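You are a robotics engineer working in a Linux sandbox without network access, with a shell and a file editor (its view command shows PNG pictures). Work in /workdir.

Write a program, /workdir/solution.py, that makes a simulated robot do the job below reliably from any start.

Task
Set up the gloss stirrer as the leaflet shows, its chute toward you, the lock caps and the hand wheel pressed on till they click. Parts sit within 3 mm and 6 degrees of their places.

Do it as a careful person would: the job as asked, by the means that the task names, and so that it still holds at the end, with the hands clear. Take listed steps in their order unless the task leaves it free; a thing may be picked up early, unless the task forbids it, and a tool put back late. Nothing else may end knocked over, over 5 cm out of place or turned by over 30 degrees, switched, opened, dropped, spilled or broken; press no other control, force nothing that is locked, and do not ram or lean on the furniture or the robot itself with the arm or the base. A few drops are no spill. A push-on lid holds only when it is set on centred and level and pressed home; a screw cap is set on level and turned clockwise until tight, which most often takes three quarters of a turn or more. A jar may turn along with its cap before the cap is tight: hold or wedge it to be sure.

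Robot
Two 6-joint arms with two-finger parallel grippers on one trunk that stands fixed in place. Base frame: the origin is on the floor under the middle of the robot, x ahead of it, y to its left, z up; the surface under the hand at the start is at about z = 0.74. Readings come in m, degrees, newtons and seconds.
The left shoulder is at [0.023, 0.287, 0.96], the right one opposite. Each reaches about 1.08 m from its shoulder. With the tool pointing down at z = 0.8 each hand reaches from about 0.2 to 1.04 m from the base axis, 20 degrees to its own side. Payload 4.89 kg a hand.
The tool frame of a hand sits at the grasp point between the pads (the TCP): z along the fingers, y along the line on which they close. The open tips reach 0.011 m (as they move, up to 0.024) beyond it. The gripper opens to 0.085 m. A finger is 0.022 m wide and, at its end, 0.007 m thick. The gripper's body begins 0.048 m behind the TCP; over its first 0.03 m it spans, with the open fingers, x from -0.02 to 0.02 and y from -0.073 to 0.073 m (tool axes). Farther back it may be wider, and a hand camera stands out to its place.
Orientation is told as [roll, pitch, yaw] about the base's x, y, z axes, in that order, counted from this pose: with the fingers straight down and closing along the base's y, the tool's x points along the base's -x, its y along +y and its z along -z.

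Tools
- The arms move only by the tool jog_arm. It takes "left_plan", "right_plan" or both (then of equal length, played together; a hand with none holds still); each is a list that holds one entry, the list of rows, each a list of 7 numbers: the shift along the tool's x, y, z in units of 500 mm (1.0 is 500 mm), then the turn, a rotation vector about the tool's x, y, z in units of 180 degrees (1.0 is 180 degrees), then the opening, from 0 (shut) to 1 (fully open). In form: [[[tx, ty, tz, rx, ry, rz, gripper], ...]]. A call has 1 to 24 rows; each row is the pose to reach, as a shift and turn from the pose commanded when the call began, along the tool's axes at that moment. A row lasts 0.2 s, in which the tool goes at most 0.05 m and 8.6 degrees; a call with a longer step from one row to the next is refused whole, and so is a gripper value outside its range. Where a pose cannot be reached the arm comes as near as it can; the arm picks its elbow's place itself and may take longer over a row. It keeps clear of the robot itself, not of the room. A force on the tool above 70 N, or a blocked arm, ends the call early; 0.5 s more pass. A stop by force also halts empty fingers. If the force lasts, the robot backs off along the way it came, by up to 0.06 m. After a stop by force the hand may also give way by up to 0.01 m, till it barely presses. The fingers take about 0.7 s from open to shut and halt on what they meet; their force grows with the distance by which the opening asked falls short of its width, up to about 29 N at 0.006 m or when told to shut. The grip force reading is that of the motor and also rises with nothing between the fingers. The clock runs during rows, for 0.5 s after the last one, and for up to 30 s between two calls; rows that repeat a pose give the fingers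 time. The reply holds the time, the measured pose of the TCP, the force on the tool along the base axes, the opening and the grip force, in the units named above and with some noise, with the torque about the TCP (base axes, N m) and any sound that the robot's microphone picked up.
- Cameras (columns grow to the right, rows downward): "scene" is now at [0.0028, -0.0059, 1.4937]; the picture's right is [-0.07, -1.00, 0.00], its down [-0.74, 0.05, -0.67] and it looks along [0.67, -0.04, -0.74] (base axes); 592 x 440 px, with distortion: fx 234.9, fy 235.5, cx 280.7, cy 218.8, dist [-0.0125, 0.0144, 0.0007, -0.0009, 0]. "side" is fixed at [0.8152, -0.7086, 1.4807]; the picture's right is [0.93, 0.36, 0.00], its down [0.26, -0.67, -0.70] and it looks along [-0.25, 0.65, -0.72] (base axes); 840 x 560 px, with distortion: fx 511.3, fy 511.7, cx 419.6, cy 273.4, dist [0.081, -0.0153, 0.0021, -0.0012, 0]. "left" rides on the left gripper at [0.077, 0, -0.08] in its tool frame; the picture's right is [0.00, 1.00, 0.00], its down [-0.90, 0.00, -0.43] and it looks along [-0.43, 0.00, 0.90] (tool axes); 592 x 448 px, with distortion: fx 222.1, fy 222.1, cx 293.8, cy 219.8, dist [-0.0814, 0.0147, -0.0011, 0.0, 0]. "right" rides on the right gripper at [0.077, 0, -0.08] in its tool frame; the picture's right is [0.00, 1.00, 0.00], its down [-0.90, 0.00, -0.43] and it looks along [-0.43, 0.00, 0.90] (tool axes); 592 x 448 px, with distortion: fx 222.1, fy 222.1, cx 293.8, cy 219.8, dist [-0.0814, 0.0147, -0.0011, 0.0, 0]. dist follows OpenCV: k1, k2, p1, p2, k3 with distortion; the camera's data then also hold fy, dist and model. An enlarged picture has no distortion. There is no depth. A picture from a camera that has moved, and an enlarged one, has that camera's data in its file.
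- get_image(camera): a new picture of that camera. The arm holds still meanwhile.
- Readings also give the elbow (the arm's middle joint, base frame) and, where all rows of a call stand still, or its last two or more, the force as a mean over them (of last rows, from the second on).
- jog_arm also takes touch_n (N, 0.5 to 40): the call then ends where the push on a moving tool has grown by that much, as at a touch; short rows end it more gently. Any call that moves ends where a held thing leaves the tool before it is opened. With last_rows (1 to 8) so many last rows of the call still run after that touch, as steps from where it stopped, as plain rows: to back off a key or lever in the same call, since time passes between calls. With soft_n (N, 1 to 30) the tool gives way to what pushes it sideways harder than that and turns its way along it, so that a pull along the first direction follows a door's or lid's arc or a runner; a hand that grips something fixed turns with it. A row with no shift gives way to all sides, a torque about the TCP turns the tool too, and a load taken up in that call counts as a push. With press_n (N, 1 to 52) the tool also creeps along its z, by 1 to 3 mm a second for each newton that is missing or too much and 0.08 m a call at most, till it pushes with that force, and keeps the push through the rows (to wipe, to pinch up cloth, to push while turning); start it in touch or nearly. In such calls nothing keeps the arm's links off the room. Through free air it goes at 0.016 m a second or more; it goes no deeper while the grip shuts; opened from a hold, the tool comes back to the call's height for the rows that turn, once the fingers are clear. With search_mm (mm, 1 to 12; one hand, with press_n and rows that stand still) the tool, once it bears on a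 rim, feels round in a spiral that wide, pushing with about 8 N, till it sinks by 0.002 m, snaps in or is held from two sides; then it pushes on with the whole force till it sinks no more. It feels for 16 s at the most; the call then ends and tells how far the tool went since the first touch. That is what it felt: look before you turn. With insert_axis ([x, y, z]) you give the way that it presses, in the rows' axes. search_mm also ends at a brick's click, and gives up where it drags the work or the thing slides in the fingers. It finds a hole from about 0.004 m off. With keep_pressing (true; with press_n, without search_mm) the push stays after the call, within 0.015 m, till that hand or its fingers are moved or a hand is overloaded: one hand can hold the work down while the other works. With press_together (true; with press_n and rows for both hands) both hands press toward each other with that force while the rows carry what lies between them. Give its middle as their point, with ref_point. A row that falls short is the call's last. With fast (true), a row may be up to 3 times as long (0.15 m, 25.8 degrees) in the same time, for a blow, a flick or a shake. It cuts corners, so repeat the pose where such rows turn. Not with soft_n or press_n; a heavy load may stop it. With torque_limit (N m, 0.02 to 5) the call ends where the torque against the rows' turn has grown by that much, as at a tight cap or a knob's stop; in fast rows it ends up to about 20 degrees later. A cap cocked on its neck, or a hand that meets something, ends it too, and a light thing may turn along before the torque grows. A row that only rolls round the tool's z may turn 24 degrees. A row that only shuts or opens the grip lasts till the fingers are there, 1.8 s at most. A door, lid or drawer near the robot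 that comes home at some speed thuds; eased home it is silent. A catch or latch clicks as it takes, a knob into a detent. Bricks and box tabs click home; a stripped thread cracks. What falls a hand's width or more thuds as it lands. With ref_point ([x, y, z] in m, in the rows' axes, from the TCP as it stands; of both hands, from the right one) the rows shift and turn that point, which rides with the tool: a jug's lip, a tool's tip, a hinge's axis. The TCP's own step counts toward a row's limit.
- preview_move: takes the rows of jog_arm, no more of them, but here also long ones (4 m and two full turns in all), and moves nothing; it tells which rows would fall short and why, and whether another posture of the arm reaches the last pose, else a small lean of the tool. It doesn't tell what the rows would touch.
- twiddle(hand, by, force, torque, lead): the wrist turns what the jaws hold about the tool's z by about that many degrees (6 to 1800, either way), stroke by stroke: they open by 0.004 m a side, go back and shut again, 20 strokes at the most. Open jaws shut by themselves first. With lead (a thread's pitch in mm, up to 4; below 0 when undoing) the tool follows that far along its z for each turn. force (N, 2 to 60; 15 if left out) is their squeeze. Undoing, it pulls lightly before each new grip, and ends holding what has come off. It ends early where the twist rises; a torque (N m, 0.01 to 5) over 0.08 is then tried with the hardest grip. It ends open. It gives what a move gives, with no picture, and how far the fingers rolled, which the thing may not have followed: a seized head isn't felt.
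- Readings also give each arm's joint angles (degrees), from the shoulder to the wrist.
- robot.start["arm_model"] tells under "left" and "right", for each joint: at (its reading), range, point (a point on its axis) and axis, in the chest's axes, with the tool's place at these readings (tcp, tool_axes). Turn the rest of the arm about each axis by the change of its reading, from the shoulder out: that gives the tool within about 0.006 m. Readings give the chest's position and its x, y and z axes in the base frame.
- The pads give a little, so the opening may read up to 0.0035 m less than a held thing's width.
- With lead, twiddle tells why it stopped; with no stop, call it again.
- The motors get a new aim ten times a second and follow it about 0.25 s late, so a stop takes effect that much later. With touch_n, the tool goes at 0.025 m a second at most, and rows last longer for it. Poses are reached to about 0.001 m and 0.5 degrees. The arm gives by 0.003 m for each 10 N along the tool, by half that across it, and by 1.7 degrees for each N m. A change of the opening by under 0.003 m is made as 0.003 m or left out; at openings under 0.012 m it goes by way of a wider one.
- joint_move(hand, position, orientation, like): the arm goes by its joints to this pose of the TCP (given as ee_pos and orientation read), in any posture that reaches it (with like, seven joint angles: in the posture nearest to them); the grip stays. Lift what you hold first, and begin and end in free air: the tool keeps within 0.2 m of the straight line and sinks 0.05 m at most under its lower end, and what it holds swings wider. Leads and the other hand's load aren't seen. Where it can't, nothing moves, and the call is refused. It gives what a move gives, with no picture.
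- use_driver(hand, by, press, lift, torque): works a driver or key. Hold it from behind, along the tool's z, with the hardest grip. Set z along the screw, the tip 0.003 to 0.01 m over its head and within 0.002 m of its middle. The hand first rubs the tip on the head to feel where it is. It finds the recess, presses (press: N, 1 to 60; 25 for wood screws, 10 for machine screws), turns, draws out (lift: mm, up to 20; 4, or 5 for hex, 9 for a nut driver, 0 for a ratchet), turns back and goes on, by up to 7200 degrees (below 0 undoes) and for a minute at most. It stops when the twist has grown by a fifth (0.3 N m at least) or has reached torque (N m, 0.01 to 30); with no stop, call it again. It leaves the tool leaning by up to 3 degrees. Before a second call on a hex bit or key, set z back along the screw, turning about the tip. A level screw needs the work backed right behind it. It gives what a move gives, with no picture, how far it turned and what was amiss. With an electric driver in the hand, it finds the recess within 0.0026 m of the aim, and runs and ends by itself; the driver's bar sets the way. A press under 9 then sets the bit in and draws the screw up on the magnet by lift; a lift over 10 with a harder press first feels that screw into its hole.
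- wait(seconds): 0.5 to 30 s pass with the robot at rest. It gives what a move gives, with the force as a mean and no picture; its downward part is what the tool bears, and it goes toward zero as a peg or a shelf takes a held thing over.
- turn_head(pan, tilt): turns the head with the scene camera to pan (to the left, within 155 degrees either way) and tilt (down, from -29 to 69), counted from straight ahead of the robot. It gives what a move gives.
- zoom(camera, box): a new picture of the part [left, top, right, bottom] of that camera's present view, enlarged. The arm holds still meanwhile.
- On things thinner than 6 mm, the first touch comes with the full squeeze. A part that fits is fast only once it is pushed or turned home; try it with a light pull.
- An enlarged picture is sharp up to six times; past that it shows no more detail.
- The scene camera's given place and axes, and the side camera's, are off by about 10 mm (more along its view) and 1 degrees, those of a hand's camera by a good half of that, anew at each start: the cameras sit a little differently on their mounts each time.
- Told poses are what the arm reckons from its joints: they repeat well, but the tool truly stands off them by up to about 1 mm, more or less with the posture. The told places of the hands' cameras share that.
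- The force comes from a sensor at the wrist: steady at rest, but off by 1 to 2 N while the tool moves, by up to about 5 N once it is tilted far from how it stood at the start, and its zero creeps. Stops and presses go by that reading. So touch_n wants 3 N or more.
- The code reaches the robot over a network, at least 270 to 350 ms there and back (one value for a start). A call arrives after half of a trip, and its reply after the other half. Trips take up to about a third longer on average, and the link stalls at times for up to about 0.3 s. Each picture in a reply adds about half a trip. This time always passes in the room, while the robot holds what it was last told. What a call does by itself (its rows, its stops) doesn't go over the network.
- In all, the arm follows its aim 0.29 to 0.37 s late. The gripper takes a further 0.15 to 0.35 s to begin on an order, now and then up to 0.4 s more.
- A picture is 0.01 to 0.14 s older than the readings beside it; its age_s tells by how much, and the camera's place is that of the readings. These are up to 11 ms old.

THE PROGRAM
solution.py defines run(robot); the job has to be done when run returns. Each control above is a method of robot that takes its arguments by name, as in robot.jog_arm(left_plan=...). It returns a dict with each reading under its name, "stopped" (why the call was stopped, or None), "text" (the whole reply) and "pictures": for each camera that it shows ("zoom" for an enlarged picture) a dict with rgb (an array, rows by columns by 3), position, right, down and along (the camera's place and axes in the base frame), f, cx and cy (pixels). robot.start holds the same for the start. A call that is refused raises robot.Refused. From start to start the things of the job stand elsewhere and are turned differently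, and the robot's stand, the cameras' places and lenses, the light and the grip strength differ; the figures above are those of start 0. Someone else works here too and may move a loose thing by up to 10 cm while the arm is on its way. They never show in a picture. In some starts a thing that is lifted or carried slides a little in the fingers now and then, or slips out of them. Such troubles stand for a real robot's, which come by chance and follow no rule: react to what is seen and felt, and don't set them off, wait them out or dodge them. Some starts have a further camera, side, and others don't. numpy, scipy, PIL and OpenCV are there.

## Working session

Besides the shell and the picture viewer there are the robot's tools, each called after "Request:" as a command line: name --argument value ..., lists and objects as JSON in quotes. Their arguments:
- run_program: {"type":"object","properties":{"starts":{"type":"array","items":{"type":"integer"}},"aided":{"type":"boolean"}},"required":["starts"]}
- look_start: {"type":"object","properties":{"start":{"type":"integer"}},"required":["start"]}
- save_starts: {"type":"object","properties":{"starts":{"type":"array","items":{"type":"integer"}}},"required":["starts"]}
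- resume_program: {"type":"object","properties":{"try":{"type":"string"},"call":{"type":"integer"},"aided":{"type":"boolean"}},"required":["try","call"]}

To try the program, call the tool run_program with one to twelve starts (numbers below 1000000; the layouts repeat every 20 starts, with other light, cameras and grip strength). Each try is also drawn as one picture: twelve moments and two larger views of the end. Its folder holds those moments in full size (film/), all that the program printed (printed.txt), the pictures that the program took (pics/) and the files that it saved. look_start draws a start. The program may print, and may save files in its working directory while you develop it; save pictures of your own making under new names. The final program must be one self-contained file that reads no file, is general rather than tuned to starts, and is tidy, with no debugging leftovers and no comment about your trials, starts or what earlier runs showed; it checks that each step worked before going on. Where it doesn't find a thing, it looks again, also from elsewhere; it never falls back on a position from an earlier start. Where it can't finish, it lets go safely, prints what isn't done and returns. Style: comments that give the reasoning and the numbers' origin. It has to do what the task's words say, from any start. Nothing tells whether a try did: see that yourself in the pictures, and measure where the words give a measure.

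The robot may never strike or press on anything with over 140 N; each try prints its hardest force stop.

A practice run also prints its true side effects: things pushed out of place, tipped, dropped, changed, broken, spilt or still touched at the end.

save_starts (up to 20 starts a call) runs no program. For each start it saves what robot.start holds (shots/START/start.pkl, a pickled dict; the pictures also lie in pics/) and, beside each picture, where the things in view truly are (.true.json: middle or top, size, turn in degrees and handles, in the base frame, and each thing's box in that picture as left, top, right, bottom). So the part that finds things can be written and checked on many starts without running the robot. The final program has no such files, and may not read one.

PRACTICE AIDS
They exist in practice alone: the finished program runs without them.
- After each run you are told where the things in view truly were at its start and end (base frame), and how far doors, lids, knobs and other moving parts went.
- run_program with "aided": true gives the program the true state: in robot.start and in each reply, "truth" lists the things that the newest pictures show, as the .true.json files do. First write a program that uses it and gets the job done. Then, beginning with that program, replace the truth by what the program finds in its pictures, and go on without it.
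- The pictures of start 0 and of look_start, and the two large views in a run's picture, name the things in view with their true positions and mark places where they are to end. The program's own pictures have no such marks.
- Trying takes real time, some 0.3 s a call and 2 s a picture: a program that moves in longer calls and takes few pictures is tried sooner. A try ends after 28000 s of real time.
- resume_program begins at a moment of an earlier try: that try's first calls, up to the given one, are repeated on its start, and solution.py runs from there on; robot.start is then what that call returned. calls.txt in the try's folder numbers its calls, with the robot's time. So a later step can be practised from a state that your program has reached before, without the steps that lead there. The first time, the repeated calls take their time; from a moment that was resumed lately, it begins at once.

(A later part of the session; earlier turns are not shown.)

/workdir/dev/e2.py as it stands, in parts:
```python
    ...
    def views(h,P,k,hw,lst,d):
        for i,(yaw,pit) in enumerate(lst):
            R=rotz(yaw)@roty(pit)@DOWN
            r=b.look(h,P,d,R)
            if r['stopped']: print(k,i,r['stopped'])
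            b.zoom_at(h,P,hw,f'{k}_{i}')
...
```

```bash
cd /workdir; cat runs/005*/printed.txt
```

```text
mv [ 599.7 -150.1  950.6] [-0.1, 0.0, 0.1] [0.4, 0.1, 0.3] 0.0853 0.1 None 1.7
wait [ 600.5 -150.   950.3] [0.0, 0.1, 0.1] [0.7, 0.1, 0.5] 0.0853 0.1 None 3.0
wait [ 600.5 -150.   950.4] [0.0, 0.1, 0.1] [0.8, 0.1, 0.7] 0.0853 0.1 None 4.8
raw[0, 0, 0] h0 [ 600.5 -150.   950.4] [0.0, 0.1, 0.1] [0.8, 0.3, 0.7] 0.0853 0.1 None 6.0
raw[0, 0, 0] h0 [ 600.5 -150.   950.3] [0.0, 0.1, 0.1] [0.7, 0.1, 0.8] 0.0853 0.1 None 7.2
raw[0, 0, 0] h0 [ 600.5 -150.   950.3] [0.0, 0.1, 0.1] [0.7, 0.2, 0.6] 0.0853 0.0 None 8.4
raw[0.3, 0, 0] h0 [ 600.5 -150.   950.3] [0.0, 0.1, 0.1] [0.8, 0.2, 0.6] 0.0853 0.1 None 9.5
raw[0.3, 0, 0] h0 [ 600.5 -150.   950.3] [0.0, 0.1, 0.1] [0.7, 0.3, 0.6] 0.0853 0.0 None 10.8
raw[0.3, 0, 0] h0 [ 601.4 -150.2  950.3] [0.0, 0.1, 0.1] [0.5, -0.1, 0.4] 0.0853 0.2 None 12.0
raw[0.3, 0, 0] h0 [ 601.4 -150.2  950.4] [0.0, 0.1, 0.1] [0.4, 0.1, 0.3] 0.0853 0.0 None 13.2
raw[0.3, 0, 0] h0 [ 601.3 -150.2  950.4] [0.0, 0.1, 0.1] [0.3, -0.2, 0.2] 0.0853 0.1 None 14.4
raw[-0.3, 0, 0] h2 [ 601.4 -150.2  950.3] [0.0, 0.1, 0.1] [0.5, 0.1, 0.4] 0.0853 0.0 None 15.9
raw[-0.3, 0, 0] h2 [ 601.4 -150.2  950.4] [0.0, 0.1, 0.1] [0.5, 0.1, 0.5] 0.0853 0.1 None 17.6
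raw[-0.3, 0, 0] h2 [ 601.4 -150.2  950.4] [0.0, 0.1, 0.1] [0.5, -0.1, 0.2] 0.0853 0.0 None 19.1
raw[-0.3, 0, 0] h2 [ 600.3 -149.9  950.3] [0.0, 0.1, 0.1] [0.3, 0.2, 0.3] 0.0853 0.0 None 20.7
raw[-0.3, 0, 0] h2 [ 600.4 -149.9  950.3] [0.0, 0.1, 0.1] [0.1, 0.2, 0.3] 0.0853 0.1 None 22.3
raw[0, 0.3, 0] h2 [ 600.4 -149.9  950.3] [0.0, 0.1, 0.1] [0.2, 0.3, 0.4] 0.0853 0.0 None 23.9
raw[0, 0.3, 0] h2 [ 600.3 -149.2  950.3] [0.0, 0.1, 0.1] [0.0, 0.1, 0.8] 0.0853 0.0 None 25.5
raw[0, 0.3, 0] h2 [ 600.3 -149.3  950.3] [0.0, 0.1, 0.1] [0.2, 0.0, 0.5] 0.0853 0.1 None 27.0
raw[0, 0.3, 0] h2 [ 600.3 -149.3  950.3] [0.0, 0.1, 0.1] [0.1, 0.0, 0.5] 0.0853 0.0 None 28.6
raw[0, 0.3, 0] h2 [ 600.5 -148.1  950.6] [0.0, 0.1, 0.1] [0.3, 0.1, 0.0] 0.0853 0.2 None 30.2
raw[0, -0.3, 0] h2 [ 600.5 -148.2  950.6] [0.0, 0.1, 0.1] [0.4, 0.1, -0.1] 0.0853 0.0 None 31.8
raw[0, -0.3, 0] h2 [ 600.5 -149.2  950.5] [0.0, 0.1, 0.1] [-0.1, 0.2, 0.0] 0.0853 0.1 None 33.4
raw[0, -0.3, 0] h2 [ 600.5 -149.2  950.5] [0.0, 0.1, 0.1] [-0.2, 0.4, -0.1] 0.0853 0.0 None 35.0
raw[0, -0.3, 0] h2 [ 600.5 -149.2  950.5] [0.0, 0.1, 0.1] [-0.4, 0.4, -0.2] 0.0853 0.1 None 36.6
raw[0, -0.3, 0] h2 [ 600.5 -149.9  950.4] [0.0, 0.1, 0.1] [-0.2, 0.0, 0.0] 0.0853 0.1 None 38.2
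raw[0, 0, -5] h2 [ 600.3 -150.2  945.4] [0.0, 0.1, 0.1] [0.1, -0.1, 0.5] 0.0853 0.0 None 39.7
raw[0, 0, -5] h2 [ 600.4 -150.2  940.3] [0.0, 0.1, 0.1] [-0.6, -0.2, 1.3] 0.0853 0.1 None 41.3
raw[0, 0, -5] h2 [ 600.4 -150.2  935.4] [0.0, 0.1, 0.1] [0.2, 0.2, 1.4] 0.0853 0.2 None 42.9
raw[0, 0, -5] h2 [ 600.4 -150.2  930.2] [0.0, 0.1, 0.1] [-1.0, -0.1, 0.5] 0.0853 0.1 None 44.5
raw[0, 0, 20] h2 [ 600.7 -150.2  949.6] [0.0, 0.1, 0.1] [-0.3, 0.4, -0.5] 0.0853 0.1 None 46.7
raw[0, 0, 20] h2 [ 600.5 -150.1  969.8] [0.0, 0.1, 0.1] [-0.2, 0.3, -0.6] 0.0853 0.0 None 48.8
raw[0, 0, -10] h2 [ 600.6 -150.2  960.2] [0.0, 0.1, 0.1] [-0.3, 0.1, 0.3] 0.0853 0.1 None 51.0
raw[0, 0, -10] h2 [ 600.4 -150.   950.5] [0.0, 0.1, 0.1] [0.2, 0.2, 1.2] 0.0853 0.1 None 53.2
raw[0, 0, -10] h2 [ 600.4 -150.2  940.2] [0.0, 0.1, 0.1] [-0.4, -0.1, 0.8] 0.0853 0.1 None 55.4
mv [ 599.6 -149.   949.9] [0.0, 0.1, 0.1] [-0.5, -0.1, -0.6] 0.0853 0.1 None 57.0
mv [ 600.6 -150.5  950. ] [0.0, -0.2, -0.3] [-0.2, 0.3, 0.2] 0.0853 0.1 None 58.6
mv [ 599.6 -150.3  950. ] [0.0, -0.2, 0.2] [0.4, 0.5, 0.3] 0.0853 0.1 None 60.2
mv [ 599.7 -150.4  950. ] [0.0, 0.3, -0.3] [-0.5, 0.4, -0.2] 0.0853 0.1 None 61.8
above [500.4 -49.7 780.2] [0.0, 0.0, 0.1] [-0.1, -0.7, 0.2] 0.0853 0.1 None 65.0
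touch [500.4 -49.5 750.3] [0.0, 0.0, 0.1] [-0.4, 0.1, 1.2] 0.0853 0.3 stopped in row 18 (right hand): the force on the tool changed by as much as was asked; the commanded pose now lies on the row's line, as far along as the tool got 69.3
time_s: 69.3
left_ee_pos: [0.5411, 0.1476, 1.0573]
left_orientation: [0.0, 0.0, 0.0]
left_force: [0.2, 0.2, 0.5]
left_ft_torque: [-0.03, 0.03, -0.01]
left_finger_gap: 0.0853
left_grasp_force: 0.1
left_joint angles: [15.5, 7.2, 0.0, 94.9, 102.1, 90.0, 15.5]
left_elbow: [0.109, 0.3991, 1.3823]
right_ee_pos: [0.5004, -0.0495, 0.7503]
right_orientation: [0.0, 0.0, 0.1]
right_force: [-0.4, 0.1, 1.2]
right_ft_torque: [-0.03, -0.01, 0.0]
right_finger_gap: 0.0853
right_grasp_force: 0.3
right_joint angles: [26.6, 33.6, 0.0, 111.4, 145.0, 90.0, 26.5]
right_elbow: [0.2669, -0.3078, 1.314]
right joints allow a turn about the tool's z of: [140.0, -200.0]
chest position: [0.0, -0.0001, 0.9601]
chest axes: [[1.0, 0.0, 0.0], [0.0, 1.0, 0.0], [0.0, 0.0, 1.0]]
head pan, tilt: [-3.8, 47.9]
stopped in row 18 (right hand): the force on the tool changed by as much as was asked; the commanded pose now lies on the row's line, as far along as the tool got
wait [500.5 -49.5 750.3] [0.0, 0.0, 0.1] [-0.5, 0.1, 0.8] 0.0853 0.4 None 70.6
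raw[0, 0, 0] h2 [500.5 -49.5 750.3] [0.0, 0.0, 0.1] [-0.6, 0.1, 0.7] 0.0853 0.2 None 72.2
raw[0, 0, 10] h2 [500.2 -49.8 760.3] [0.0, 0.0, 0.1] [-0.5, 0.2, -0.2] 0.0853 0.1 None 73.8
above [500.  -49.7 779.8] [0.0, 0.0, 0.1] [0.1, -0.3, 0.4] 0.0511 0.0 None 76.0
touch [500.  -49.5 760.1] [0.0, 0.0, 0.1] [0.3, 0.0, 1.0] 0.0511 0.1 stopped in row 12 (right hand): the force on the tool changed by as much as was asked; the commanded pose now lies on the row's line, as far along as the tool got 79.3
wait [500.  -49.5 760.1] [0.0, 0.0, 0.1] [0.1, 0.1, 0.9] 0.0511 0.1 None 80.6
raw[0, 0, 0] h2 [500.  -49.5 760.1] [0.0, 0.0, 0.1] [0.1, 0.0, 0.9] 0.0511 0.0 None 82.2
raw[0, 0, 10] h2 [500.  -49.8 769.9] [0.0, 0.0, 0.1] [-0.4, 0.3, -0.4] 0.0511 0.1 None 83.8
above [499.8 -50.7 780.2] [0.0, 0.0, 0.1] [-0.5, -0.7, -0.6] 0.0252 0.1 None 86.0
touch [499.8 -49.7 763.4] [0.0, 0.0, -0.4] [0.1, 0.5, 0.8] 0.0252 0.1 stopped in row 11 (right hand): the force on the tool changed by as much as was asked; the commanded pose now lies on the row's line, as far along as the tool got 89.1
wait [499.8 -49.7 763.4] [0.0, 0.0, -0.4] [-0.2, 0.4, 0.3] 0.0252 0.0 None 90.4
raw[0, 0, 0] h2 [499.8 -49.7 763.4] [0.0, 0.0, -0.4] [-0.1, 0.4, 0.4] 0.0252 0.1 None 92.0
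raw[0, 0, 10] h2 [499.9 -49.9 773. ] [0.0, 0.0, -0.4] [-0.2, 0.2, -0.8] 0.0252 0.1 None 93.6
above [500.  -49.7 780.5] [0.0, 0.0, 0.1] [0.0, 0.0, -0.5] 0.0 21.1 None 95.8
touch [499.9 -50.5 763.5] [0.0, 0.0, 0.1] [-0.1, 0.5, 1.4] 0.0 21.5 stopped in row 11 (right hand): the force on the tool changed by as much as was asked; the commanded pose now lies on the row's line, as far along as the tool got 98.8
wait [499.8 -50.5 763.5] [0.0, 0.0, 0.1] [-0.3, 0.4, 1.0] 0.0 21.3 None 100.1
raw[0, 0, 0] h2 [499.9 -50.5 763.5] [0.0, 0.0, 0.1] [-0.3, 0.4, 0.7] 0.0 21.8 None 101.7
raw[0, 0, 10] h2 [500.  -50.4 773.4] [0.0, 0.0, 0.1] [0.2, -0.1, 0.1] 0.0 21.4 None 103.2
```

```bash
cd /workdir; mkdir -p src; cat > src/10_geometry.py <<'EOF'
import cv2
import numpy as np
from numpy.linalg import inv, norm
from scipy.spatial.transform import Rotation

# ---------------------------------------------------------------- poses

UP = np.array([0.0, 0.0, 1.0])
DOWN = np.diag([-1.0, 1.0, -1.0, 1.0])      # the tool at orientation [0, 0, 0]


def shift(x=0.0, y=0.0, z=0.0):
    pose = np.eye(4)
    pose[:3, 3] = x, y, z
    return pose


def turn(x=0.0, y=0.0, z=0.0):
    """The pose that turns by this rotation vector."""
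    pose = np.eye(4)
    pose[:3, :3] = cv2.Rodrigues(np.radians([x, y, z]))[0]
    return pose


def rotation_of(pose):
    return Rotation.from_matrix(pose[:3, :3]).as_rotvec(degrees=True)


def apply(pose, points):
    return np.asarray(points, float) @ pose[:3, :3].T + pose[:3, 3]


def placed_at(pose, point):
    """The same orientation at another place."""
    pose = pose.copy()
    pose[:3, 3] = point
    return pose


def unit(vectors):
    return vectors / (norm(vectors, axis=-1, keepdims=True) + 1e-12)


def wrap(angle, period=360.0):
    return (angle + period / 2) % period - period / 2


def tilt_of(pose):
    return np.degrees(np.arccos(np.clip(pose[2, 2], -1, 1)))


def swing(a, b):
    """The shortest turn that takes direction a to direction b."""
    axis = np.cross(a, b)
    return turn(*unit(axis) * np.degrees(np.arctan2(norm(axis), a @ b)))


def yaw_of(pose):
    """The turn about the vertical that is left when the pose is set upright."""
    level = swing(pose[:3, 2], UP) @ pose
    return np.degrees(np.arctan2(level[1, 0], level[0, 0]))


# ---------------------------------------------------------------- shapes

class Shape:
    """A thing's edges, as a camera would see them, and its solid, which hides other edges.

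    turned: bodies of revolution about z, each (x, y, profile); the profile lists
            (radius, height) corners, outward along the bottom and then up the outside
    paths:  further edges, as chains of corners
    rings:  further round edges, each (x, y, z, radius)
    boxes:  further solid, each (lowest corner, highest corner)
    clear:  the thing is transparent
    """

    GRID = 4        # cells per mm of the profile rasters

    def __init__(self, turned=(), paths=(), rings=(), boxes=(), clear=False):
        self.turned = [(np.array([x, y, 0.0]), np.array(p, float)) for x, y, p in turned]
        self.boxes = np.array(boxes, float).reshape(-1, 2, 3)
        self.clear = clear
        self.rasters = [self._raster(profile) for _, profile in self.turned]

        # One row for each edge point: place, direction, the normals of the two faces, sharpness.
        rows, self.walls = [], []
        for origin, profile in self.turned:
            sides = np.roll(profile, -1, axis=0) - profile
            normals = unit(sides[:, ::-1] * [1, -1])
            for i, (radius, z) in enumerate(profile):
                if radius > 0:
                    rows.append(self._circle(origin + z * UP, radius, normals[i - 1], normals[i]))
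                    if normals[i, 0] > 0.3:
                        self.walls.append((origin, profile[i], sides[i], normals[i]))
        if rows:    # where a box joins a round body, the round edge is covered
            rows = [r[self.box_distance(r[:, :3]) > 0.1] for r in rows]
        rows += [self._circle(np.array(r[:3], float), r[3], (0, 1), (-1, 0)) for r in rings]
        for path in paths:
            for a, b in zip(np.array(path[:-1], float), np.array(path[1:], float)):
                count = int(np.clip(norm(b - a) / 2.5, 3, 30))
                points = a + (np.arange(count)[:, None] + 0.5) / count * (b - a)
                rows.append(np.c_[points, np.tile([*unit(b - a), 0, 0, 1, 0, 0, -1, 1], (count, 1))])
        self.edges = np.vstack(rows) if rows else np.zeros((0, 13))
        self.points = np.vstack([self.edges[:, :3], self.boxes.reshape(-1, 3)])
        self.centre = (self.points.min(axis=0) + self.points.max(axis=0)) / 2
        self.size = norm(self.points - self.centre, axis=1).max()

    def _raster(self, profile):
        """The profile, shrunk by half a mm so that an edge does not hide itself."""
        raster = np.zeros((profile.max(axis=0)[::-1] * self.GRID + 12).astype(int), np.uint8)
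        corners = np.where(profile == 0, [-5, 0], profile) * self.GRID + [0, 4]
        cv2.fillPoly(raster, [np.round(corners).astype(np.int32)], 1)
        return cv2.erode(raster, np.ones((5, 5), np.uint8)) > 0

    @staticmethod
    def _circle(middle, radius, first, second):
        count = int(np.clip(14 * np.sqrt(radius), 24, 110))
        angles = np.arange(count) * 2 * np.pi / count
        out = np.c_[np.cos(angles), np.sin(angles), 0 * angles]
        sharp = np.dot(first, second) < 0.85        # a crease of over 30 degrees shows in the shading
        return np.c_[middle + radius * out, np.cross(UP, out), first[0] * out + first[1] * UP,
                     second[0] * out + second[1] * UP, np.full(count, sharp)]

    def box_distance(self, points):
        distance = np.full(points.shape[:-1], np.inf)
        for low, high in self.boxes:
            outside = np.maximum(low - points, points - high).clip(0)
            distance = np.minimum(distance, norm(outside, axis=-1))
        return distance

    def contains(self, points):
        inside = np.zeros(points.shape[:-1], bool)
        x, y, z = np.moveaxis(points, -1, 0)
        for (origin, _), raster in zip(self.turned, self.rasters):
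            column = np.hypot(x - origin[0], y - origin[1]) * self.GRID + 0.5
            row = z * self.GRID + 4.5
            inside |= raster[row.clip(0, raster.shape[0] - 1).astype(int),
                             column.clip(0, raster.shape[1] - 1).astype(int)]
        for low, high in self.boxes + [[0.4], [-0.4]]:
            inside |= ((x > low[0]) & (x < high[0]) & (y > low[1]) & (y < high[1])
                       & (z > low[2]) & (z < high[2]))
        return inside

    def hides(self, points, eye):
        """Which of these points the solid hides from the eye (all in the shape's frame)."""
        hidden = np.zeros(len(points), bool)
        if not self.clear:
            rays = unit(eye - points)
            closest = ((self.centre - points) * rays).sum(axis=1)
            near = norm(points + closest[:, None] * rays - self.centre, axis=1) < self.size
            steps = np.arange(0, 2 * self.size, 0.6 + self.size / 80)
            along = (closest[near] - self.size).clip(0)[:, None] + steps
            inside = self.contains(points[near, None] + along[..., None] * rays[near, None])
            hidden[near] = (inside & (along < norm(eye - points[near], axis=1)[:, None])).any(axis=1)
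        return hidden

    def outline(self, eye):
        """Points and directions of the creases and silhouettes that show from the eye."""
        sight = eye - self.edges[:, :3]
        first = (sight * self.edges[:, 6:9]).sum(axis=1) > 0
        second = (sight * self.edges[:, 9:12]).sum(axis=1) > 0
        rows = [self.edges[(first != second) | (first & (self.edges[:, 12] > 0)) | self.clear, :6]]
        for origin, corner, side, normal in self.walls:
            # A cone's silhouette runs where its normal is square to the line of sight.
            x, y, z = eye - origin
            cosine = (corner[0] - normal[1] / normal[0] * (z - corner[1])) / (np.hypot(x, y) + 1e-9)
            count = int(min(norm(side) / 1.5, 16))
            if abs(cosine) < 0.97 and count > 1:
                stations = corner + (np.arange(count)[:, None] + 0.5) / count * side
                for angle in np.arctan2(y, x) + np.arccos(cosine) * np.array([1, -1]):
                    plane = np.array([[np.cos(angle), np.sin(angle), 0], UP])
                    rows.append(np.c_[origin + stations @ plane, np.tile(unit(side @ plane), (count, 1))])
        rows = np.vstack(rows)
        rows = rows[~self.hides(rows[:, :3], eye)]
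        return rows[:, :3], rows[:, 3:]


def rectangle(x0, y0, x1, y1, z):
    return [(x0, y0, z), (x1, y0, z), (x1, y1, z), (x0, y1, z), (x0, y0, z)]

EOF
cat > src/20_parts.py <<'EOF'

# ---------------------------------------------------------------- the kit
# The sizes are those of the parts, measured with the hand cameras from several sides. Each frame
# has its origin in the middle of the part's foot; as the leaflet shows the stirrer, all the frames
# have the stand's axes: x away from the robot, y to the left, z up.

POST_Y = 83.0           # the posts, and the holes in the lid's ears
CHUTE_X = -44.0         # the lid's hole for the chute
POST = [(0, 14), (8, 14), (8, 80), (4.5, 80), (4.5, 95.5), (3, 97), (0, 97)]

STAND = Shape(
    turned=[(0, 0, [(53, 14), (61, 14), (61, 26), (56, 26)]), (0, POST_Y, POST), (0, -POST_Y, POST)],
    paths=[rectangle(-69.6, -99.6, 69.6, 99.6, 12.4)],      # the plate's edge is rounded
    boxes=[((-69, -99, 0), (69, 99, 12))])
BOWL = Shape(
    turned=[(0, 0, [(0, 3.3), (4, 3.3), (4, 24.2), (0, 24.2)])],
    rings=[(0, 0, 1.2, 52.3), (0, 0, 3.3, 49.9), (0, 0, 60.3, 68.5), (0, 0, 65.4, 68.5),
           (0, 0, 65.4, 62.5)],
    clear=True)
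PADDLE = Shape(
    turned=[(0, 0, [(0, 0), (9, 0), (9, 50), (6, 50), (6, 100.4), (4.5, 102), (0, 102)])],
    paths=[[(x, 10 * s, 2.6), (x, 45.6 * s, 2.6), (x, 51.1 * s, 35.2), (x, 10 * s, 27.8)]
           for x in (-2, 2) for s in (-1, 1)],
    boxes=[((-2, -46, 2.6), (2, 46, 28))])
LID = Shape(
    turned=[(0, 0, [(9.3, 6), (68.6, 6), (68.6, 11), (16, 11), (16, 25.6), (9.3, 25.6)])],
    paths=[[(-12, 69 * s, 11), (-12, 100 * s, 11), (12, 100 * s, 11), (12, 69 * s, 11)] for s in (-1, 1)],
    rings=[(0, POST_Y, 11, 5), (0, -POST_Y, 11, 5), (CHUTE_X, 0, 11, 8.3), (0, 0, 0, 60)],
    boxes=[((-12, 66, 6), (12, 100, 11)), ((-12, -100, 6), (12, -66, 11))])
CAP = Shape(turned=[(0, 0, [(4.8, 0), (11, 0), (11, 18), (6, 19.5), (0, 20), (0, 13), (4.8, 13)])])
BUSHING = Shape(turned=[(0, 0, [(6.3, 0), (8.85, 0), (8.85, 11.7), (13, 11.7), (13, 19.7), (6.3, 19.7)])])
WHEEL = Shape(
    turned=[(0, 0, [(6.2, 0), (11, 0), (11, 12), (25, 12), (26, 13), (26, 21), (25, 22.1), (0, 22.1),
                    (0, 10), (6.2, 10)]),
            (0, -18, [(0, 22.1), (5, 22.1), (6.5, 36.3), (5, 40), (0, 40)])],
    rings=[(0, 0, 22.2, 8)])
CHUTE = Shape(turned=[(0, 0, [(5.9, 0), (7.6, 0), (7.6, 8.4), (10.65, 8.4), (16, 19.8), (16, 30.6),
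                              (13.9, 30.6), (13.9, 19.6), (5.9, 8)])])

EOF
cat > src/30_vision.py <<'EOF'

# ---------------------------------------------------------------- vision

def camera_pose(picture):
    axes = np.array([picture["right"], picture["down"], picture["along"]], float).T
    pose = shift(*np.array(picture["position"]) * 1000)
    pose[:3, :3] = Rotation.from_matrix(axes).as_matrix()
    return pose


def edge_field(image):
    """Each pixel's edge direction as a doubled angle, of a length near 1 on any clear edge.

    Doubling makes dark-on-light and light-on-dark alike. The length is measured against the
    picture's grain and against the neighbourhood, so soft shadows count for little.
    """
    smooth = cv2.GaussianBlur(image, (0, 0), 0.8)
    gx, gy = cv2.Sobel(smooth, -1, 1, 0) / 8, cv2.Sobel(smooth, -1, 0, 1) / 8
    field = np.dstack([(gx * gx - gy * gy).sum(axis=2), (2 * gx * gy).sum(axis=2)])
    energy = (gx * gx + gy * gy).sum(axis=2)
    grain = 4 * np.median(energy[energy > 0]) + 0.3
    around = cv2.GaussianBlur(np.sqrt(energy), (0, 0), 2.5) ** 2
    return (field / (energy + 1.5 * around + grain)[..., None] * 1.5).astype(np.float32)


class View:
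    """An enlarged, hence undistorted, picture of a hand camera.

    told is the camera's pose as the robot tells it, pose the one with the mount's error taken out.
    blockers lists the (shape, pose) of what may stand in the way.
    """

    def __init__(self, picture, mount_error, blockers=()):
        self.rgb = picture["rgb"].astype(np.float32)
        self.smooth = cv2.GaussianBlur(self.rgb, (0, 0), 0.8)
        self.f, self.middle = picture["f"], np.array([picture["cx"], picture["cy"]])
        self.told = camera_pose(picture)
        self.pose = self.told @ mount_error
        self.blockers = list(blockers)
        self.fields = {}
        strips = cv2.blur(self.smooth, (1, 5))
        self.grain = np.median(norm(np.diff(strips, axis=1), axis=2))

    @property
    def eye(self):
        return self.pose[:3, 3]

    def project(self, points):
        local = apply(inv(self.pose), points)
        return local[..., :2] / local[..., 2:].clip(1) * self.f + self.middle

    def outline(self, shape, pose, blocked=True):
        """The shape's visible edge points, with their pixels and the edges' normals there."""
        points, directions = shape.outline(apply(inv(pose), self.eye))
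        world = apply(pose, points)
        pixels = self.project(world)
        along = unit(self.project(apply(pose, points + 0.1 * directions)) - pixels)
        keep = np.ones(len(points), bool)
        if blocked:
            keep = ((pixels > 3) & (pixels < np.array(self.rgb.shape[1::-1]) - 4)).all(axis=1)
            for other, other_pose in self.blockers:
                to_other = inv(other_pose)
                keep[keep] = ~other.hides(apply(to_other, world[keep]), apply(to_other, self.eye))
        return points[keep], pixels[keep], (along[:, ::-1] * [-1, 1])[keep]

    def trace(self, shape, pose, reach):
        """For each visible edge point, the picture's nearest clear edge within reach pixels."""
        points, pixels, normals = self.outline(shape, pose)
        if not len(points):
            return points, pixels, normals, np.zeros(0, bool)
        steps = np.arange(-reach - 1, reach + 1.01, 0.5)
        line = pixels[:, None] + steps[:, None] * normals[:, None]
        profile = 0
        for aside in range(-2, 3):      # five lines side by side calm the grain
            at = (line + aside * (normals[:, ::-1] * [-1, 1])[:, None]).astype(np.float32)
            profile += cv2.remap(self.smooth, at, None, cv2.INTER_LINEAR, borderMode=cv2.BORDER_REPLICATE) / 5
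        slope = norm(profile[:, 2:] - profile[:, :-2], axis=2)
        before, here, after = slope[:, :-2], slope[:, 1:-1], slope[:, 2:]
        least = 2.5 * self.grain + 0.4
        merit = ((here >= before) & (here > after) & (here > least)) * np.minimum(here, 6 * least)
        merit = merit * np.exp(-0.5 * (steps[2:-2] / (0.6 * reach)) ** 2)
        pick = np.arange(len(points)), merit.argmax(axis=1)
        bend = np.minimum(before[pick] - 2 * here[pick] + after[pick], -1e-6)
        offset = steps[2:-2][pick[1]] + (0.25 * (before[pick] - after[pick]) / bend).clip(-0.5, 0.5)
        return points, pixels + offset[:, None] * normals, normals, merit[pick] > 0

    def slide(self, shape, pose, radius):
        """Slide the shape's outline over the picture, up to radius mm: (score, best pose)."""
        centre = apply(inv(self.pose) @ pose, shape.centre)
        if centre[2] < 30:
            return 0.0, pose
        # Shrink the picture till the shape is about 70 pixels across: that forgives a rough guess.
        shrink = 2 ** (max(0, round(2 * np.log2(self.f / centre[2] * min(shape.size, 45) / 35))) / 2)
        if shrink not in self.fields:
            small = cv2.resize(self.rgb, None, fx=1 / shrink, fy=1 / shrink, interpolation=cv2.INTER_AREA)
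            self.fields[shrink] = cv2.GaussianBlur(edge_field(small), (0, 0), 0.8)
        field = self.fields[shrink]
        _, pixels, normals = self.outline(shape, pose)
        if len(pixels) < 20:
            return 0.0, pose
        span = int(radius * self.f / centre[2] / shrink) + 1
        cells = np.round((pixels + 0.5) / shrink - 0.5).astype(int)
        low, high = cells.min(axis=0), cells.max(axis=0) + 1
        stencil = np.zeros((*(high - low)[::-1], 2), np.float32)
        doubled = np.c_[normals[:, 0] ** 2 - normals[:, 1] ** 2, 2 * normals.prod(axis=1)]
        np.add.at(stencil, tuple((cells - low).T[::-1]), doubled / len(cells))
        padded = cv2.copyMakeBorder(field, span, span, span, span, cv2.BORDER_CONSTANT)
        patch = padded[low[1]:high[1] + 2 * span, low[0]:high[0] + 2 * span]
        _, score, _, best = cv2.minMaxLoc(cv2.matchTemplate(patch, stencil, cv2.TM_CCORR))
        across = (np.array(best) - span) * shrink * centre[2] / self.f
        # Keep the height, which is better known than the distance from the camera.
        was = apply(pose, shape.centre)
        ray = apply(self.pose, centre + [*across, 0]) - self.eye
        stretch = (was[2] - self.eye[2]) / ray[2] if ray[2] < -0.5 * norm(ray) else 1.0
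        return score, shift(*(self.eye + stretch * ray - was)) @ pose


def adjust(views, traces, shape, pose, guess, slack, scale, axes=np.eye(4), mount_slack=None):
    """Move the pose till the traced edges fit: Gauss-Newton steps with Cauchy weights.

    slack gives the expected error of the guess, as turns about and shifts along the given axes.
    With mount_slack, the error of the camera's mount is solved for as well, in the views.
    """
    axes = axes[:3, :3]
    weights = 1 / np.array([*slack, *(mount_slack or [])], float)
    for _ in range(5):
        centre = apply(pose, shape.centre)
        rows, misses = [], []
        for view, (points, pixels, normals, found) in zip(views, traces):
            world, normals = apply(pose, points[found]), normals[found]
            local = apply(inv(view.pose), world)
            flat = local[:, :2] / local[:, 2:]
            miss = ((flat * view.f + view.middle - pixels[found]) * normals).sum(axis=1)
            pull = np.c_[normals, -(normals * flat).sum(axis=1)] * view.f / local[:, 2:]
            push = pull @ view.pose[:3, :3].T
            row = np.c_[np.radians(np.cross(world - centre, push)) @ axes, push @ axes,
                        -np.radians(np.cross(local, pull)), -pull]
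            # Neighbouring points err together, so a view counts as 25 points good to half a pixel.
            trust = np.sqrt(100 / max(len(miss), 25) / (1 + (miss / scale) ** 2))
            rows.append(row[:, :len(weights)] * trust[:, None])
            misses.append(miss * trust)
        off = [rotation_of(pose @ inv(guess)) @ axes, (centre - apply(guess, shape.centre)) @ axes]
        if mount_slack:
            error = inv(views[0].told) @ views[0].pose
            off += [rotation_of(error), error[:3, 3]]
        step = -np.linalg.lstsq(np.vstack([*rows, np.diag(weights)]),
                                np.concatenate([*misses, np.concatenate(off) * weights]), rcond=None)[0]
        pose = shift(*(centre + axes @ step[3:6])) @ turn(*(axes @ step[:3])) @ shift(*-centre) @ pose
        if mount_slack:
            for view in views:
                view.pose = view.pose @ shift(*step[9:]) @ turn(*step[6:9])
    return pose


def refine(view, shape, guess, slack, axes=np.eye(4)):
    """Fit the shape to the picture's edges: (share of its outline that was found, pose)."""
    pose = guess
    per_mm = view.f / norm(apply(guess, shape.centre) - view.eye)
    for reach in np.geomspace(np.clip(1.5 * per_mm, 4, 12), 2, 5):
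        pose = adjust([view], [view.trace(shape, pose, reach)], shape, pose, guess, slack, reach / 4, axes)
    points, pixels, normals, found = view.trace(shape, pose, 2)
    miss = ((view.project(apply(pose, points)) - pixels) * normals).sum(axis=1)
    # A sliver of outline proves nothing: at least a third of it has to be in sight.
    in_sight = max(len(points), len(view.outline(shape, pose, blocked=False)[0]) / 3, 1)
    return (found & (abs(miss) < max(1.0, 0.15 * per_mm))).sum() / in_sight, pose


def match(view, shape, guesses, radius, slack, axes=np.eye(4), finalists=3):
    """The best fit that starts within radius mm of one of the guesses: (share found, pose)."""
    slid = sorted((view.slide(shape, guess, radius) for guess in guesses), key=lambda s: -s[0])
    fits = [refine(view, shape, view.slide(shape, pose, 3)[1], slack, axes) for _, pose in slid[:finalists]]
    return max(fits, key=lambda fit: fit[0])

EOF
cat > dev/lib.py <<'EOF'
import glob,pickle,time,os
exec(''.join(open(f).read() for f in sorted(glob.glob('/workdir/src/*.py'))))
np.set_printoptions(suppress=True,precision=2,linewidth=200,legacy='1.25')
def draw(v,shape,pose,txt='',sc=1):
    im=cv2.resize(np.ascontiguousarray(v.rgb[...,::-1]).astype(np.uint8),None,fx=sc,fy=sc,interpolation=cv2.INTER_CUBIC)
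    if pose is not None:
        pts,px,n,found=v.trace(shape,pose,2); uv=v.project(apply(pose,pts))
        for q,e,f in zip(uv,px,found):
            cv2.circle(im,tuple(np.round(((q+.5)*sc-.5)*16).astype(int).tolist()),14,(0,255,0) if f and norm(q-e)<1.2 else (0,0,255),-1,cv2.LINE_AA,4)
    cv2.putText(im,txt,(2,16),0,0.6,(0,255,255),1,cv2.LINE_AA)
    return im
def tiles(ims,cols,fn,sc=1):
    ims=[cv2.resize(i,None,fx=sc,fy=sc,interpolation=cv2.INTER_AREA) for i in ims]
    while len(ims)%cols: ims.append(np.zeros_like(ims[0]))
    cv2.imwrite(fn,np.vstack([np.hstack(ims[i:i+cols]) for i in range(0,len(ims),cols)]))
EOF
cat > dev/t1.py <<'EOF'
exec(open('/workdir/dev/lib.py').read())
sh=pickle.load(open('runs/004_start0/shots.pkl','rb'))
m,m2,mL=pickle.load(open('/tmp/m.pkl','rb'))
ME={'right':shift(*m[3:6])@turn(*np.degrees(m[:3]/1000)),'left':shift(*mL[3:6])@turn(*np.degrees(mL[:3]/1000))}
J=dict(lid=(LID,[753,-310,744,-2]),stand=(STAND,[687,-40,740,0]),bush=(BUSHING,[626,-326,744,0]),cap=(CAP,[653,-391,744,0]),wheel=(WHEEL,[510,-210,740,147]),chute=(CHUTE,[601,313,744,0]),pad=(PADDLE,[641,231,744,2]),bowl=(BOWL,[774,276,744,0]))
rng=np.random.default_rng(0); ims=[]
for k,(S,p) in J.items():
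    for i,s in enumerate([s for s in sh if s['tag'].split('_')[0]==k][:4]):
        v=View(s['pic'],ME[s['h']]); t=time.time()
        g=shift(*(np.array(p[:3])+rng.uniform(-1,1,3)*[6,6,3]))@turn(z=p[3]+rng.uniform(-2,2))
        q,T=match(v,S,[g],12,(3,3,10,10,10,5))
        print(k,i,'%.2f'%q,T[:3,3],rotation_of(T),'%.2fs'%(time.time()-t),'grain %.2f'%v.grain, '%.2f'%v.slide(S,T,2)[0])
        if i==1: ims.append(draw(v,S,T,k))
tiles(ims,4,'/tmp/a.png',0.65)
EOF
python3 dev/t1.py
```

```text
lid 0 0.71 [ 753.01 -309.74  743.22] [-0.04  0.16 -3.68] 0.06s grain 0.90 0.76
lid 1 0.92 [ 753.17 -309.71  742.67] [ 0.32  0.26 -2.22] 0.06s grain 0.89 0.81
lid 2 0.91 [ 753.23 -309.86  743.59] [ 0.01  0.41 -2.24] 0.05s grain 0.98 0.76
lid 3 0.96 [ 753.21 -309.64  743.46] [ 0.08  0.12 -2.29] 0.05s grain 0.94 0.87
stand 0 0.93 [686.43 -40.79 739.76] [-0.09  0.18 -0.6 ] 0.10s grain 1.03 0.53
stand 1 0.92 [686.07 -40.67 739.24] [ 0.24  0.19 -0.57] 0.11s grain 1.03 0.51
stand 2 0.53 [686.11 -43.65 742.7 ] [-0.09  1.83  1.04] 0.10s grain 1.04 0.43
stand 3 0.91 [686.67 -40.64 739.76] [-0.04  0.13 -0.62] 0.10s grain 0.98 0.63
bush 0 0.98 [ 625.97 -325.68  744.63] [ 0.04 -0.32 -0.76] 0.02s grain 0.82 0.96
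bush 1 0.92 [ 623.98 -326.    744.66] [ 0.44  0.24 -5.37] 0.03s grain 0.84 0.87
bush 2 0.81 [ 625.95 -324.52  743.52] [1.   0.18 1.45] 0.03s grain 0.84 0.91
bush 3 0.61 [ 626.73 -327.84  742.34] [ 0.04 -0.29  2.65] 0.03s grain 0.86 0.89
cap 0 0.82 [ 652.94 -391.65  744.18] [ 0.03 -0.01 -1.09] 0.02s grain 0.89 0.73
cap 1 0.86 [ 653.01 -391.94  743.17] [0.47 0.1  1.37] 0.02s grain 0.90 0.90
cap 2 0.93 [ 652.84 -391.52  743.81] [0.38 0.46 1.12] 0.03s grain 0.87 0.90
cap 3 0.98 [ 653.22 -392.37  743.04] [ 0.3  -0.01  0.07] 0.02s grain 0.85 0.86
wheel 0 0.95 [ 510.22 -210.54  739.83] [  0.05   0.11 146.78] 0.04s grain 0.88 0.82
wheel 1 0.87 [ 510.21 -210.72  739.28] [  0.33  -0.48 147.02] 0.03s grain 0.91 0.58
wheel 2 0.85 [ 509.76 -210.37  740.17] [  0.74  -0.03 146.93] 0.04s grain 0.91 0.64
wheel 3 0.84 [ 510.34 -210.62  739.51] [ -0.05  -0.31 146.99] 0.04s grain 0.91 0.65
chute 0 0.84 [600.95 313.36 743.87] [0.04 0.   1.14] 0.03s grain 0.76 0.73
chute 1 0.90 [600.78 313.22 743.75] [0.06 0.05 2.68] 0.03s grain 0.75 0.66
chute 2 0.89 [601.13 313.66 743.84] [ 0.1   0.05 -0.09] 0.03s grain 0.80 0.69
chute 3 0.91 [601.17 313.18 743.4 ] [-0.06  0.19  1.28] 0.03s grain 0.86 0.68
pad 0 0.94 [641.03 230.71 742.82] [-0.02  0.05  2.17] 0.03s grain 0.79 0.57
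pad 1 0.89 [641.18 230.75 743.35] [-0.08 -0.23  1.94] 0.04s grain 0.85 0.51
pad 2 0.91 [641.11 231.   743.43] [0.15 0.06 2.13] 0.03s grain 0.89 0.48
pad 3 0.92 [641.07 230.92 743.16] [-0.06  0.07  2.18] 0.03s grain 0.89 0.38
bowl 0 0.33 [773.24 276.37 751.78] [ 0.21 -0.3   3.85] 0.03s grain 0.80 0.62
bowl 1 0.38 [771.45 275.7  746.63] [ 0.1  -0.71  1.02] 0.03s grain 0.82 0.41
bowl 2 0.30 [773.34 273.04 748.08] [ 0.78 -0.12 -1.11] 0.03s grain 0.82 0.46
bowl 3 0.34 [773.29 279.12 747.22] [-0.61 -0.13 -1.69] 0.03s grain 0.85 0.43
```

```bash
cd /workdir; cat > dev/t2.py <<'EOF'
exec(open('/workdir/dev/lib.py').read())
sh=pickle.load(open('runs/004_start0/shots.pkl','rb'))
s=[s for s in sh if s['tag']=='bush_0'][0]
g=s['pic']['rgb'][...,1].astype(float)
ys,xs=np.nonzero(g>140); cy=int(ys.mean()); x0=xs.min(); x1=xs.max()
print(g[cy-1:cy+2,x0-8:x0+8].mean(0).round(0)); print(g[cy-1:cy+2,x1-8:x1+8].mean(0).round(0))
im=cv2.resize(s['pic']['rgb'][cy-110:cy+110,x0-20:x1+20,::-1],None,fx=3,fy=3,interpolation=cv2.INTER_NEAREST)
m,m2,mL=pickle.load(open('/tmp/m.pkl','rb'))
ME=shift(*m[3:6])@turn(*np.degrees(m[:3]/1000))
ims=[]
for s in [s for s in sh if s['tag'][:4]=='bush']:
    v=View(s['pic'],ME); q,T=match(v,BUSHING,[shift(626,-326,744)],12,(3,3,10,10,10,5))
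    c=v.project(apply(T,BUSHING.centre)).astype(int)*2
    ims.append(cv2.copyMakeBorder(draw(v,BUSHING,T,sc=2),300,300,300,300,0)[c[1]+20:c[1]+580,c[0]+100:c[0]+500])
tiles(ims,4,'/tmp/a.png',1)
EOF
python3 dev/t2.py
```

```text
[ 51.  49.  47.  47.  45.  47.  37.  69. 160. 171. 161. 162. 162. 160. 163. 163.]
[168. 167. 168. 168. 171. 168. 168. 170. 179. 123.  50.  48.  56.  55.  56.  56.]
```

View /tmp/a.png

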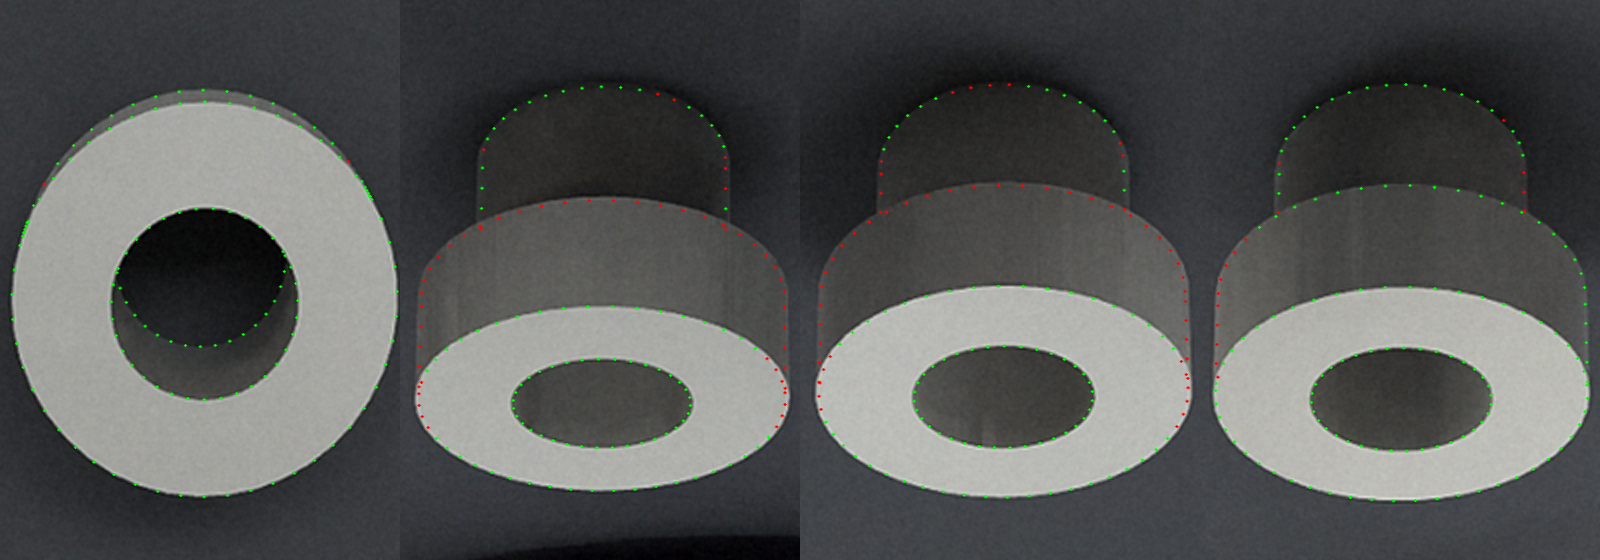

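```bash
cd /workdir; python3 - <<'EOF'
s=open('src/30_vision.py').read()
s=s.replace('''        steps = np.arange(-reach - 1, reach + 1.01, 0.5)
''','''        steps = np.arange(-reach - 4, reach + 4.01, 0.5)
''')
s=s.replace('''        least = 2.5 * self.grain + 0.4
        merit = ((here >= before) & (here > after) & (here > least)) * np.minimum(here, 6 * least)
        merit = merit * np.exp(-0.5 * (steps[2:-2] / (0.6 * reach)) ** 2)
''','''        # A peak has to stand out of the grain, and of the ripple that sharpening lays beside an edge.
        least = np.maximum(2.5 * self.grain + 0.4, 0.25 * cv2.dilate(here, np.ones((1, 15), np.uint8)))
        merit = ((here >= before) & (here > after) & (here > least) & (abs(steps[2:-2]) <= reach))
        merit = merit * here ** 0.3 * np.exp(-0.5 * (steps[2:-2] / (0.6 * reach)) ** 2)
''')
s=s.replace('''np.geomspace(np.clip(1.5 * per_mm, 4, 12), 2, 5):''','''np.geomspace(np.clip((1.5 + shape.size / 40) * per_mm, 4, 16), 2, 6):''')
s=s.replace('''    slid = sorted((view.slide(shape, guess, radius) for guess in guesses), key=lambda s: -s[0])
''','''    slid = sorted((view.slide(shape, guess, radius) for guess in guesses), key=lambda s: -s[0])
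''')
open('src/30_vision.py','w').write(s)
EOF
python3 dev/t1.py
```

```text
lid 0 0.98 [ 752.96 -309.74  743.24] [-0.04  0.12 -2.27] 0.13s grain 0.90 0.90
lid 1 0.92 [ 753.17 -309.71  742.68] [ 0.32  0.26 -2.22] 0.10s grain 0.89 0.81
lid 2 0.90 [ 753.23 -309.85  743.58] [ 0.02  0.4  -2.24] 0.07s grain 0.98 0.76
lid 3 0.95 [ 753.21 -309.64  743.46] [ 0.08  0.12 -2.29] 0.07s grain 0.94 0.87
stand 0 0.93 [686.43 -40.79 739.76] [-0.08  0.18 -0.6 ] 0.12s grain 1.03 0.53
stand 1 0.92 [686.07 -40.67 739.24] [ 0.23  0.19 -0.58] 0.15s grain 1.03 0.51
stand 2 0.55 [686.18 -43.17 742.21] [-0.04  1.37  0.49] 0.12s grain 1.04 0.46
stand 3 0.90 [686.66 -40.65 739.78] [-0.04  0.15 -0.61] 0.12s grain 0.98 0.63
bush 0 0.98 [ 625.97 -325.68  744.63] [ 0.04 -0.32 -0.75] 0.03s grain 0.82 0.96
bush 1 0.90 [ 623.88 -326.    744.72] [0.46 0.22 1.2 ] 0.03s grain 0.84 0.88
bush 2 0.69 [ 626.08 -324.31  743.32] [0.75 0.13 1.5 ] 0.03s grain 0.84 0.90
bush 3 0.67 [ 626.64 -327.65  742.56] [-0.23 -0.47 -7.  ] 0.03s grain 0.86 0.90
cap 0 0.82 [ 652.94 -391.65  744.19] [ 0.03 -0.02 -1.11] 0.03s grain 0.89 0.73
cap 1 0.85 [ 652.56 -391.94  743.51] [ 0.51 -0.18 -3.54] 0.03s grain 0.90 0.88
cap 2 0.90 [ 652.8  -391.62  743.89] [ 0.4   0.45 -2.86] 0.05s grain 0.87 0.89
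cap 3 0.96 [ 653.23 -392.39  743.01] [ 0.31 -0.    1.3 ] 0.05s grain 0.85 0.85
wheel 0 0.94 [ 510.22 -210.54  739.82] [  0.04   0.11 146.77] 0.07s grain 0.88 0.82
wheel 1 0.87 [ 510.21 -210.72  739.28] [  0.33  -0.49 147.02] 0.05s grain 0.91 0.58
wheel 2 0.85 [ 509.76 -210.37  740.17] [  0.73  -0.03 146.93] 0.05s grain 0.91 0.64
wheel 3 0.84 [ 510.34 -210.62  739.51] [ -0.05  -0.31 146.99] 0.05s grain 0.91 0.65
chute 0 0.84 [600.95 313.35 743.86] [0.03 0.01 1.14] 0.04s grain 0.76 0.73
chute 1 0.90 [600.74 313.22 743.77] [0.06 0.04 2.46] 0.04s grain 0.75 0.66
chute 2 0.90 [601.04 313.47 743.98] [0.11 0.09 2.14] 0.04s grain 0.80 0.70
chute 3 0.92 [601.18 313.12 743.36] [-0.05  0.2   3.64] 0.03s grain 0.86 0.68
pad 0 0.93 [641.03 230.71 742.76] [-0.02  0.05  2.17] 0.04s grain 0.79 0.57
pad 1 0.89 [641.2  230.75 743.33] [-0.08 -0.21  1.93] 0.04s grain 0.85 0.51
pad 2 0.91 [641.1  231.   743.43] [0.15 0.07 2.13] 0.04s grain 0.89 0.48
pad 3 0.92 [641.08 230.88 743.13] [-0.05  0.07  2.19] 0.04s grain 0.89 0.39
bowl 0 0.86 [774.63 276.35 743.6 ] [ 0.   -0.17  0.74] 0.04s grain 0.80 0.75
bowl 1 0.33 [771.23 275.66 746.79] [ 0.09 -0.76 -4.34] 0.04s grain 0.82 0.41
bowl 2 0.41 [773.43 273.19 747.89] [ 0.59 -0.14 -2.63] 0.03s grain 0.82 0.46
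bowl 3 0.41 [773.27 278.98 747.13] [-0.58 -0.06  2.17] 0.03s grain 0.85 0.43
```

```bash
cd /workdir; cat > dev/t2.py <<'EOF'
exec(open('/workdir/dev/lib.py').read())
sh=pickle.load(open('runs/004_start0/shots.pkl','rb'))
m,m2,mL=pickle.load(open('/tmp/m.pkl','rb'))
ME=shift(*m[3:6])@turn(*np.degrees(m[:3]/1000))
ims=[]
for s in [s for s in sh if s['tag'][:4]=='bush']:
    v=View(s['pic'],ME); q,T=match(v,BUSHING,[shift(626,-326,744)],12,(3,3,10,10,10,5)); print(q,T[:3,3],rotation_of(T))
    for i in range(3):
        q,T=refine(v,BUSHING,T,(3,3,10,10,10,5)); print('   ',q,T[:3,3],rotation_of(T))
    c=v.project(apply(T,BUSHING.centre)).astype(int)*3
    ims.append(cv2.copyMakeBorder(draw(v,BUSHING,T,sc=3),400,400,400,400,0)[c[1]+40:c[1]+760,c[0]+100:c[0]+700])
tiles(ims[1:],3,'/tmp/a.png',.85)
EOF
python3 dev/t2.py
```

```text
0.9847328244274809 [ 625.97 -325.68  744.62] [ 0.03 -0.33  0.  ]
    0.9847328244274809 [ 625.97 -325.68  744.62] [ 0.03 -0.33  0.01]
    0.9847328244274809 [ 625.97 -325.68  744.62] [ 0.03 -0.33  0.01]
    0.9847328244274809 [ 625.97 -325.68  744.62] [ 0.03 -0.33  0.01]
0.5342465753424658 [ 629.33 -326.13  741.88] [ 0.2  -0.6   4.59]
    0.5068493150684932 [ 629.79 -326.16  741.62] [ 0.15 -0.6   7.16]
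    0.5034013605442177 [ 629.79 -326.15  741.63] [ 0.01 -0.58  3.65]
    0.6462585034013606 [ 627.8  -326.02  742.7 ] [ 0.31 -0.44  3.73]
0.7034482758620689 [ 626.07 -324.35  743.36] [ 0.79  0.16 -5.25]
    0.678082191780822 [ 626.13 -324.26  743.24] [  0.56   0.22 -15.17]
    0.8881118881118881 [ 625.8  -325.13  743.89] [  0.71   0.31 -29.63]
    0.6503496503496503 [ 626.13 -324.15  743.19] [  0.56   0.38 -38.13]
0.6944444444444444 [ 626.57 -327.41  742.67] [-0.04 -0.35  4.26]
    0.7430555555555556 [ 626.58 -327.38  742.74] [-0.23 -0.52 -2.97]
    0.696551724137931 [ 626.63 -327.59  742.62] [-0.33 -0.53  0.55]
    0.7777777777777778 [ 626.52 -327.3   742.82] [-0.32 -0.5   4.18]
```

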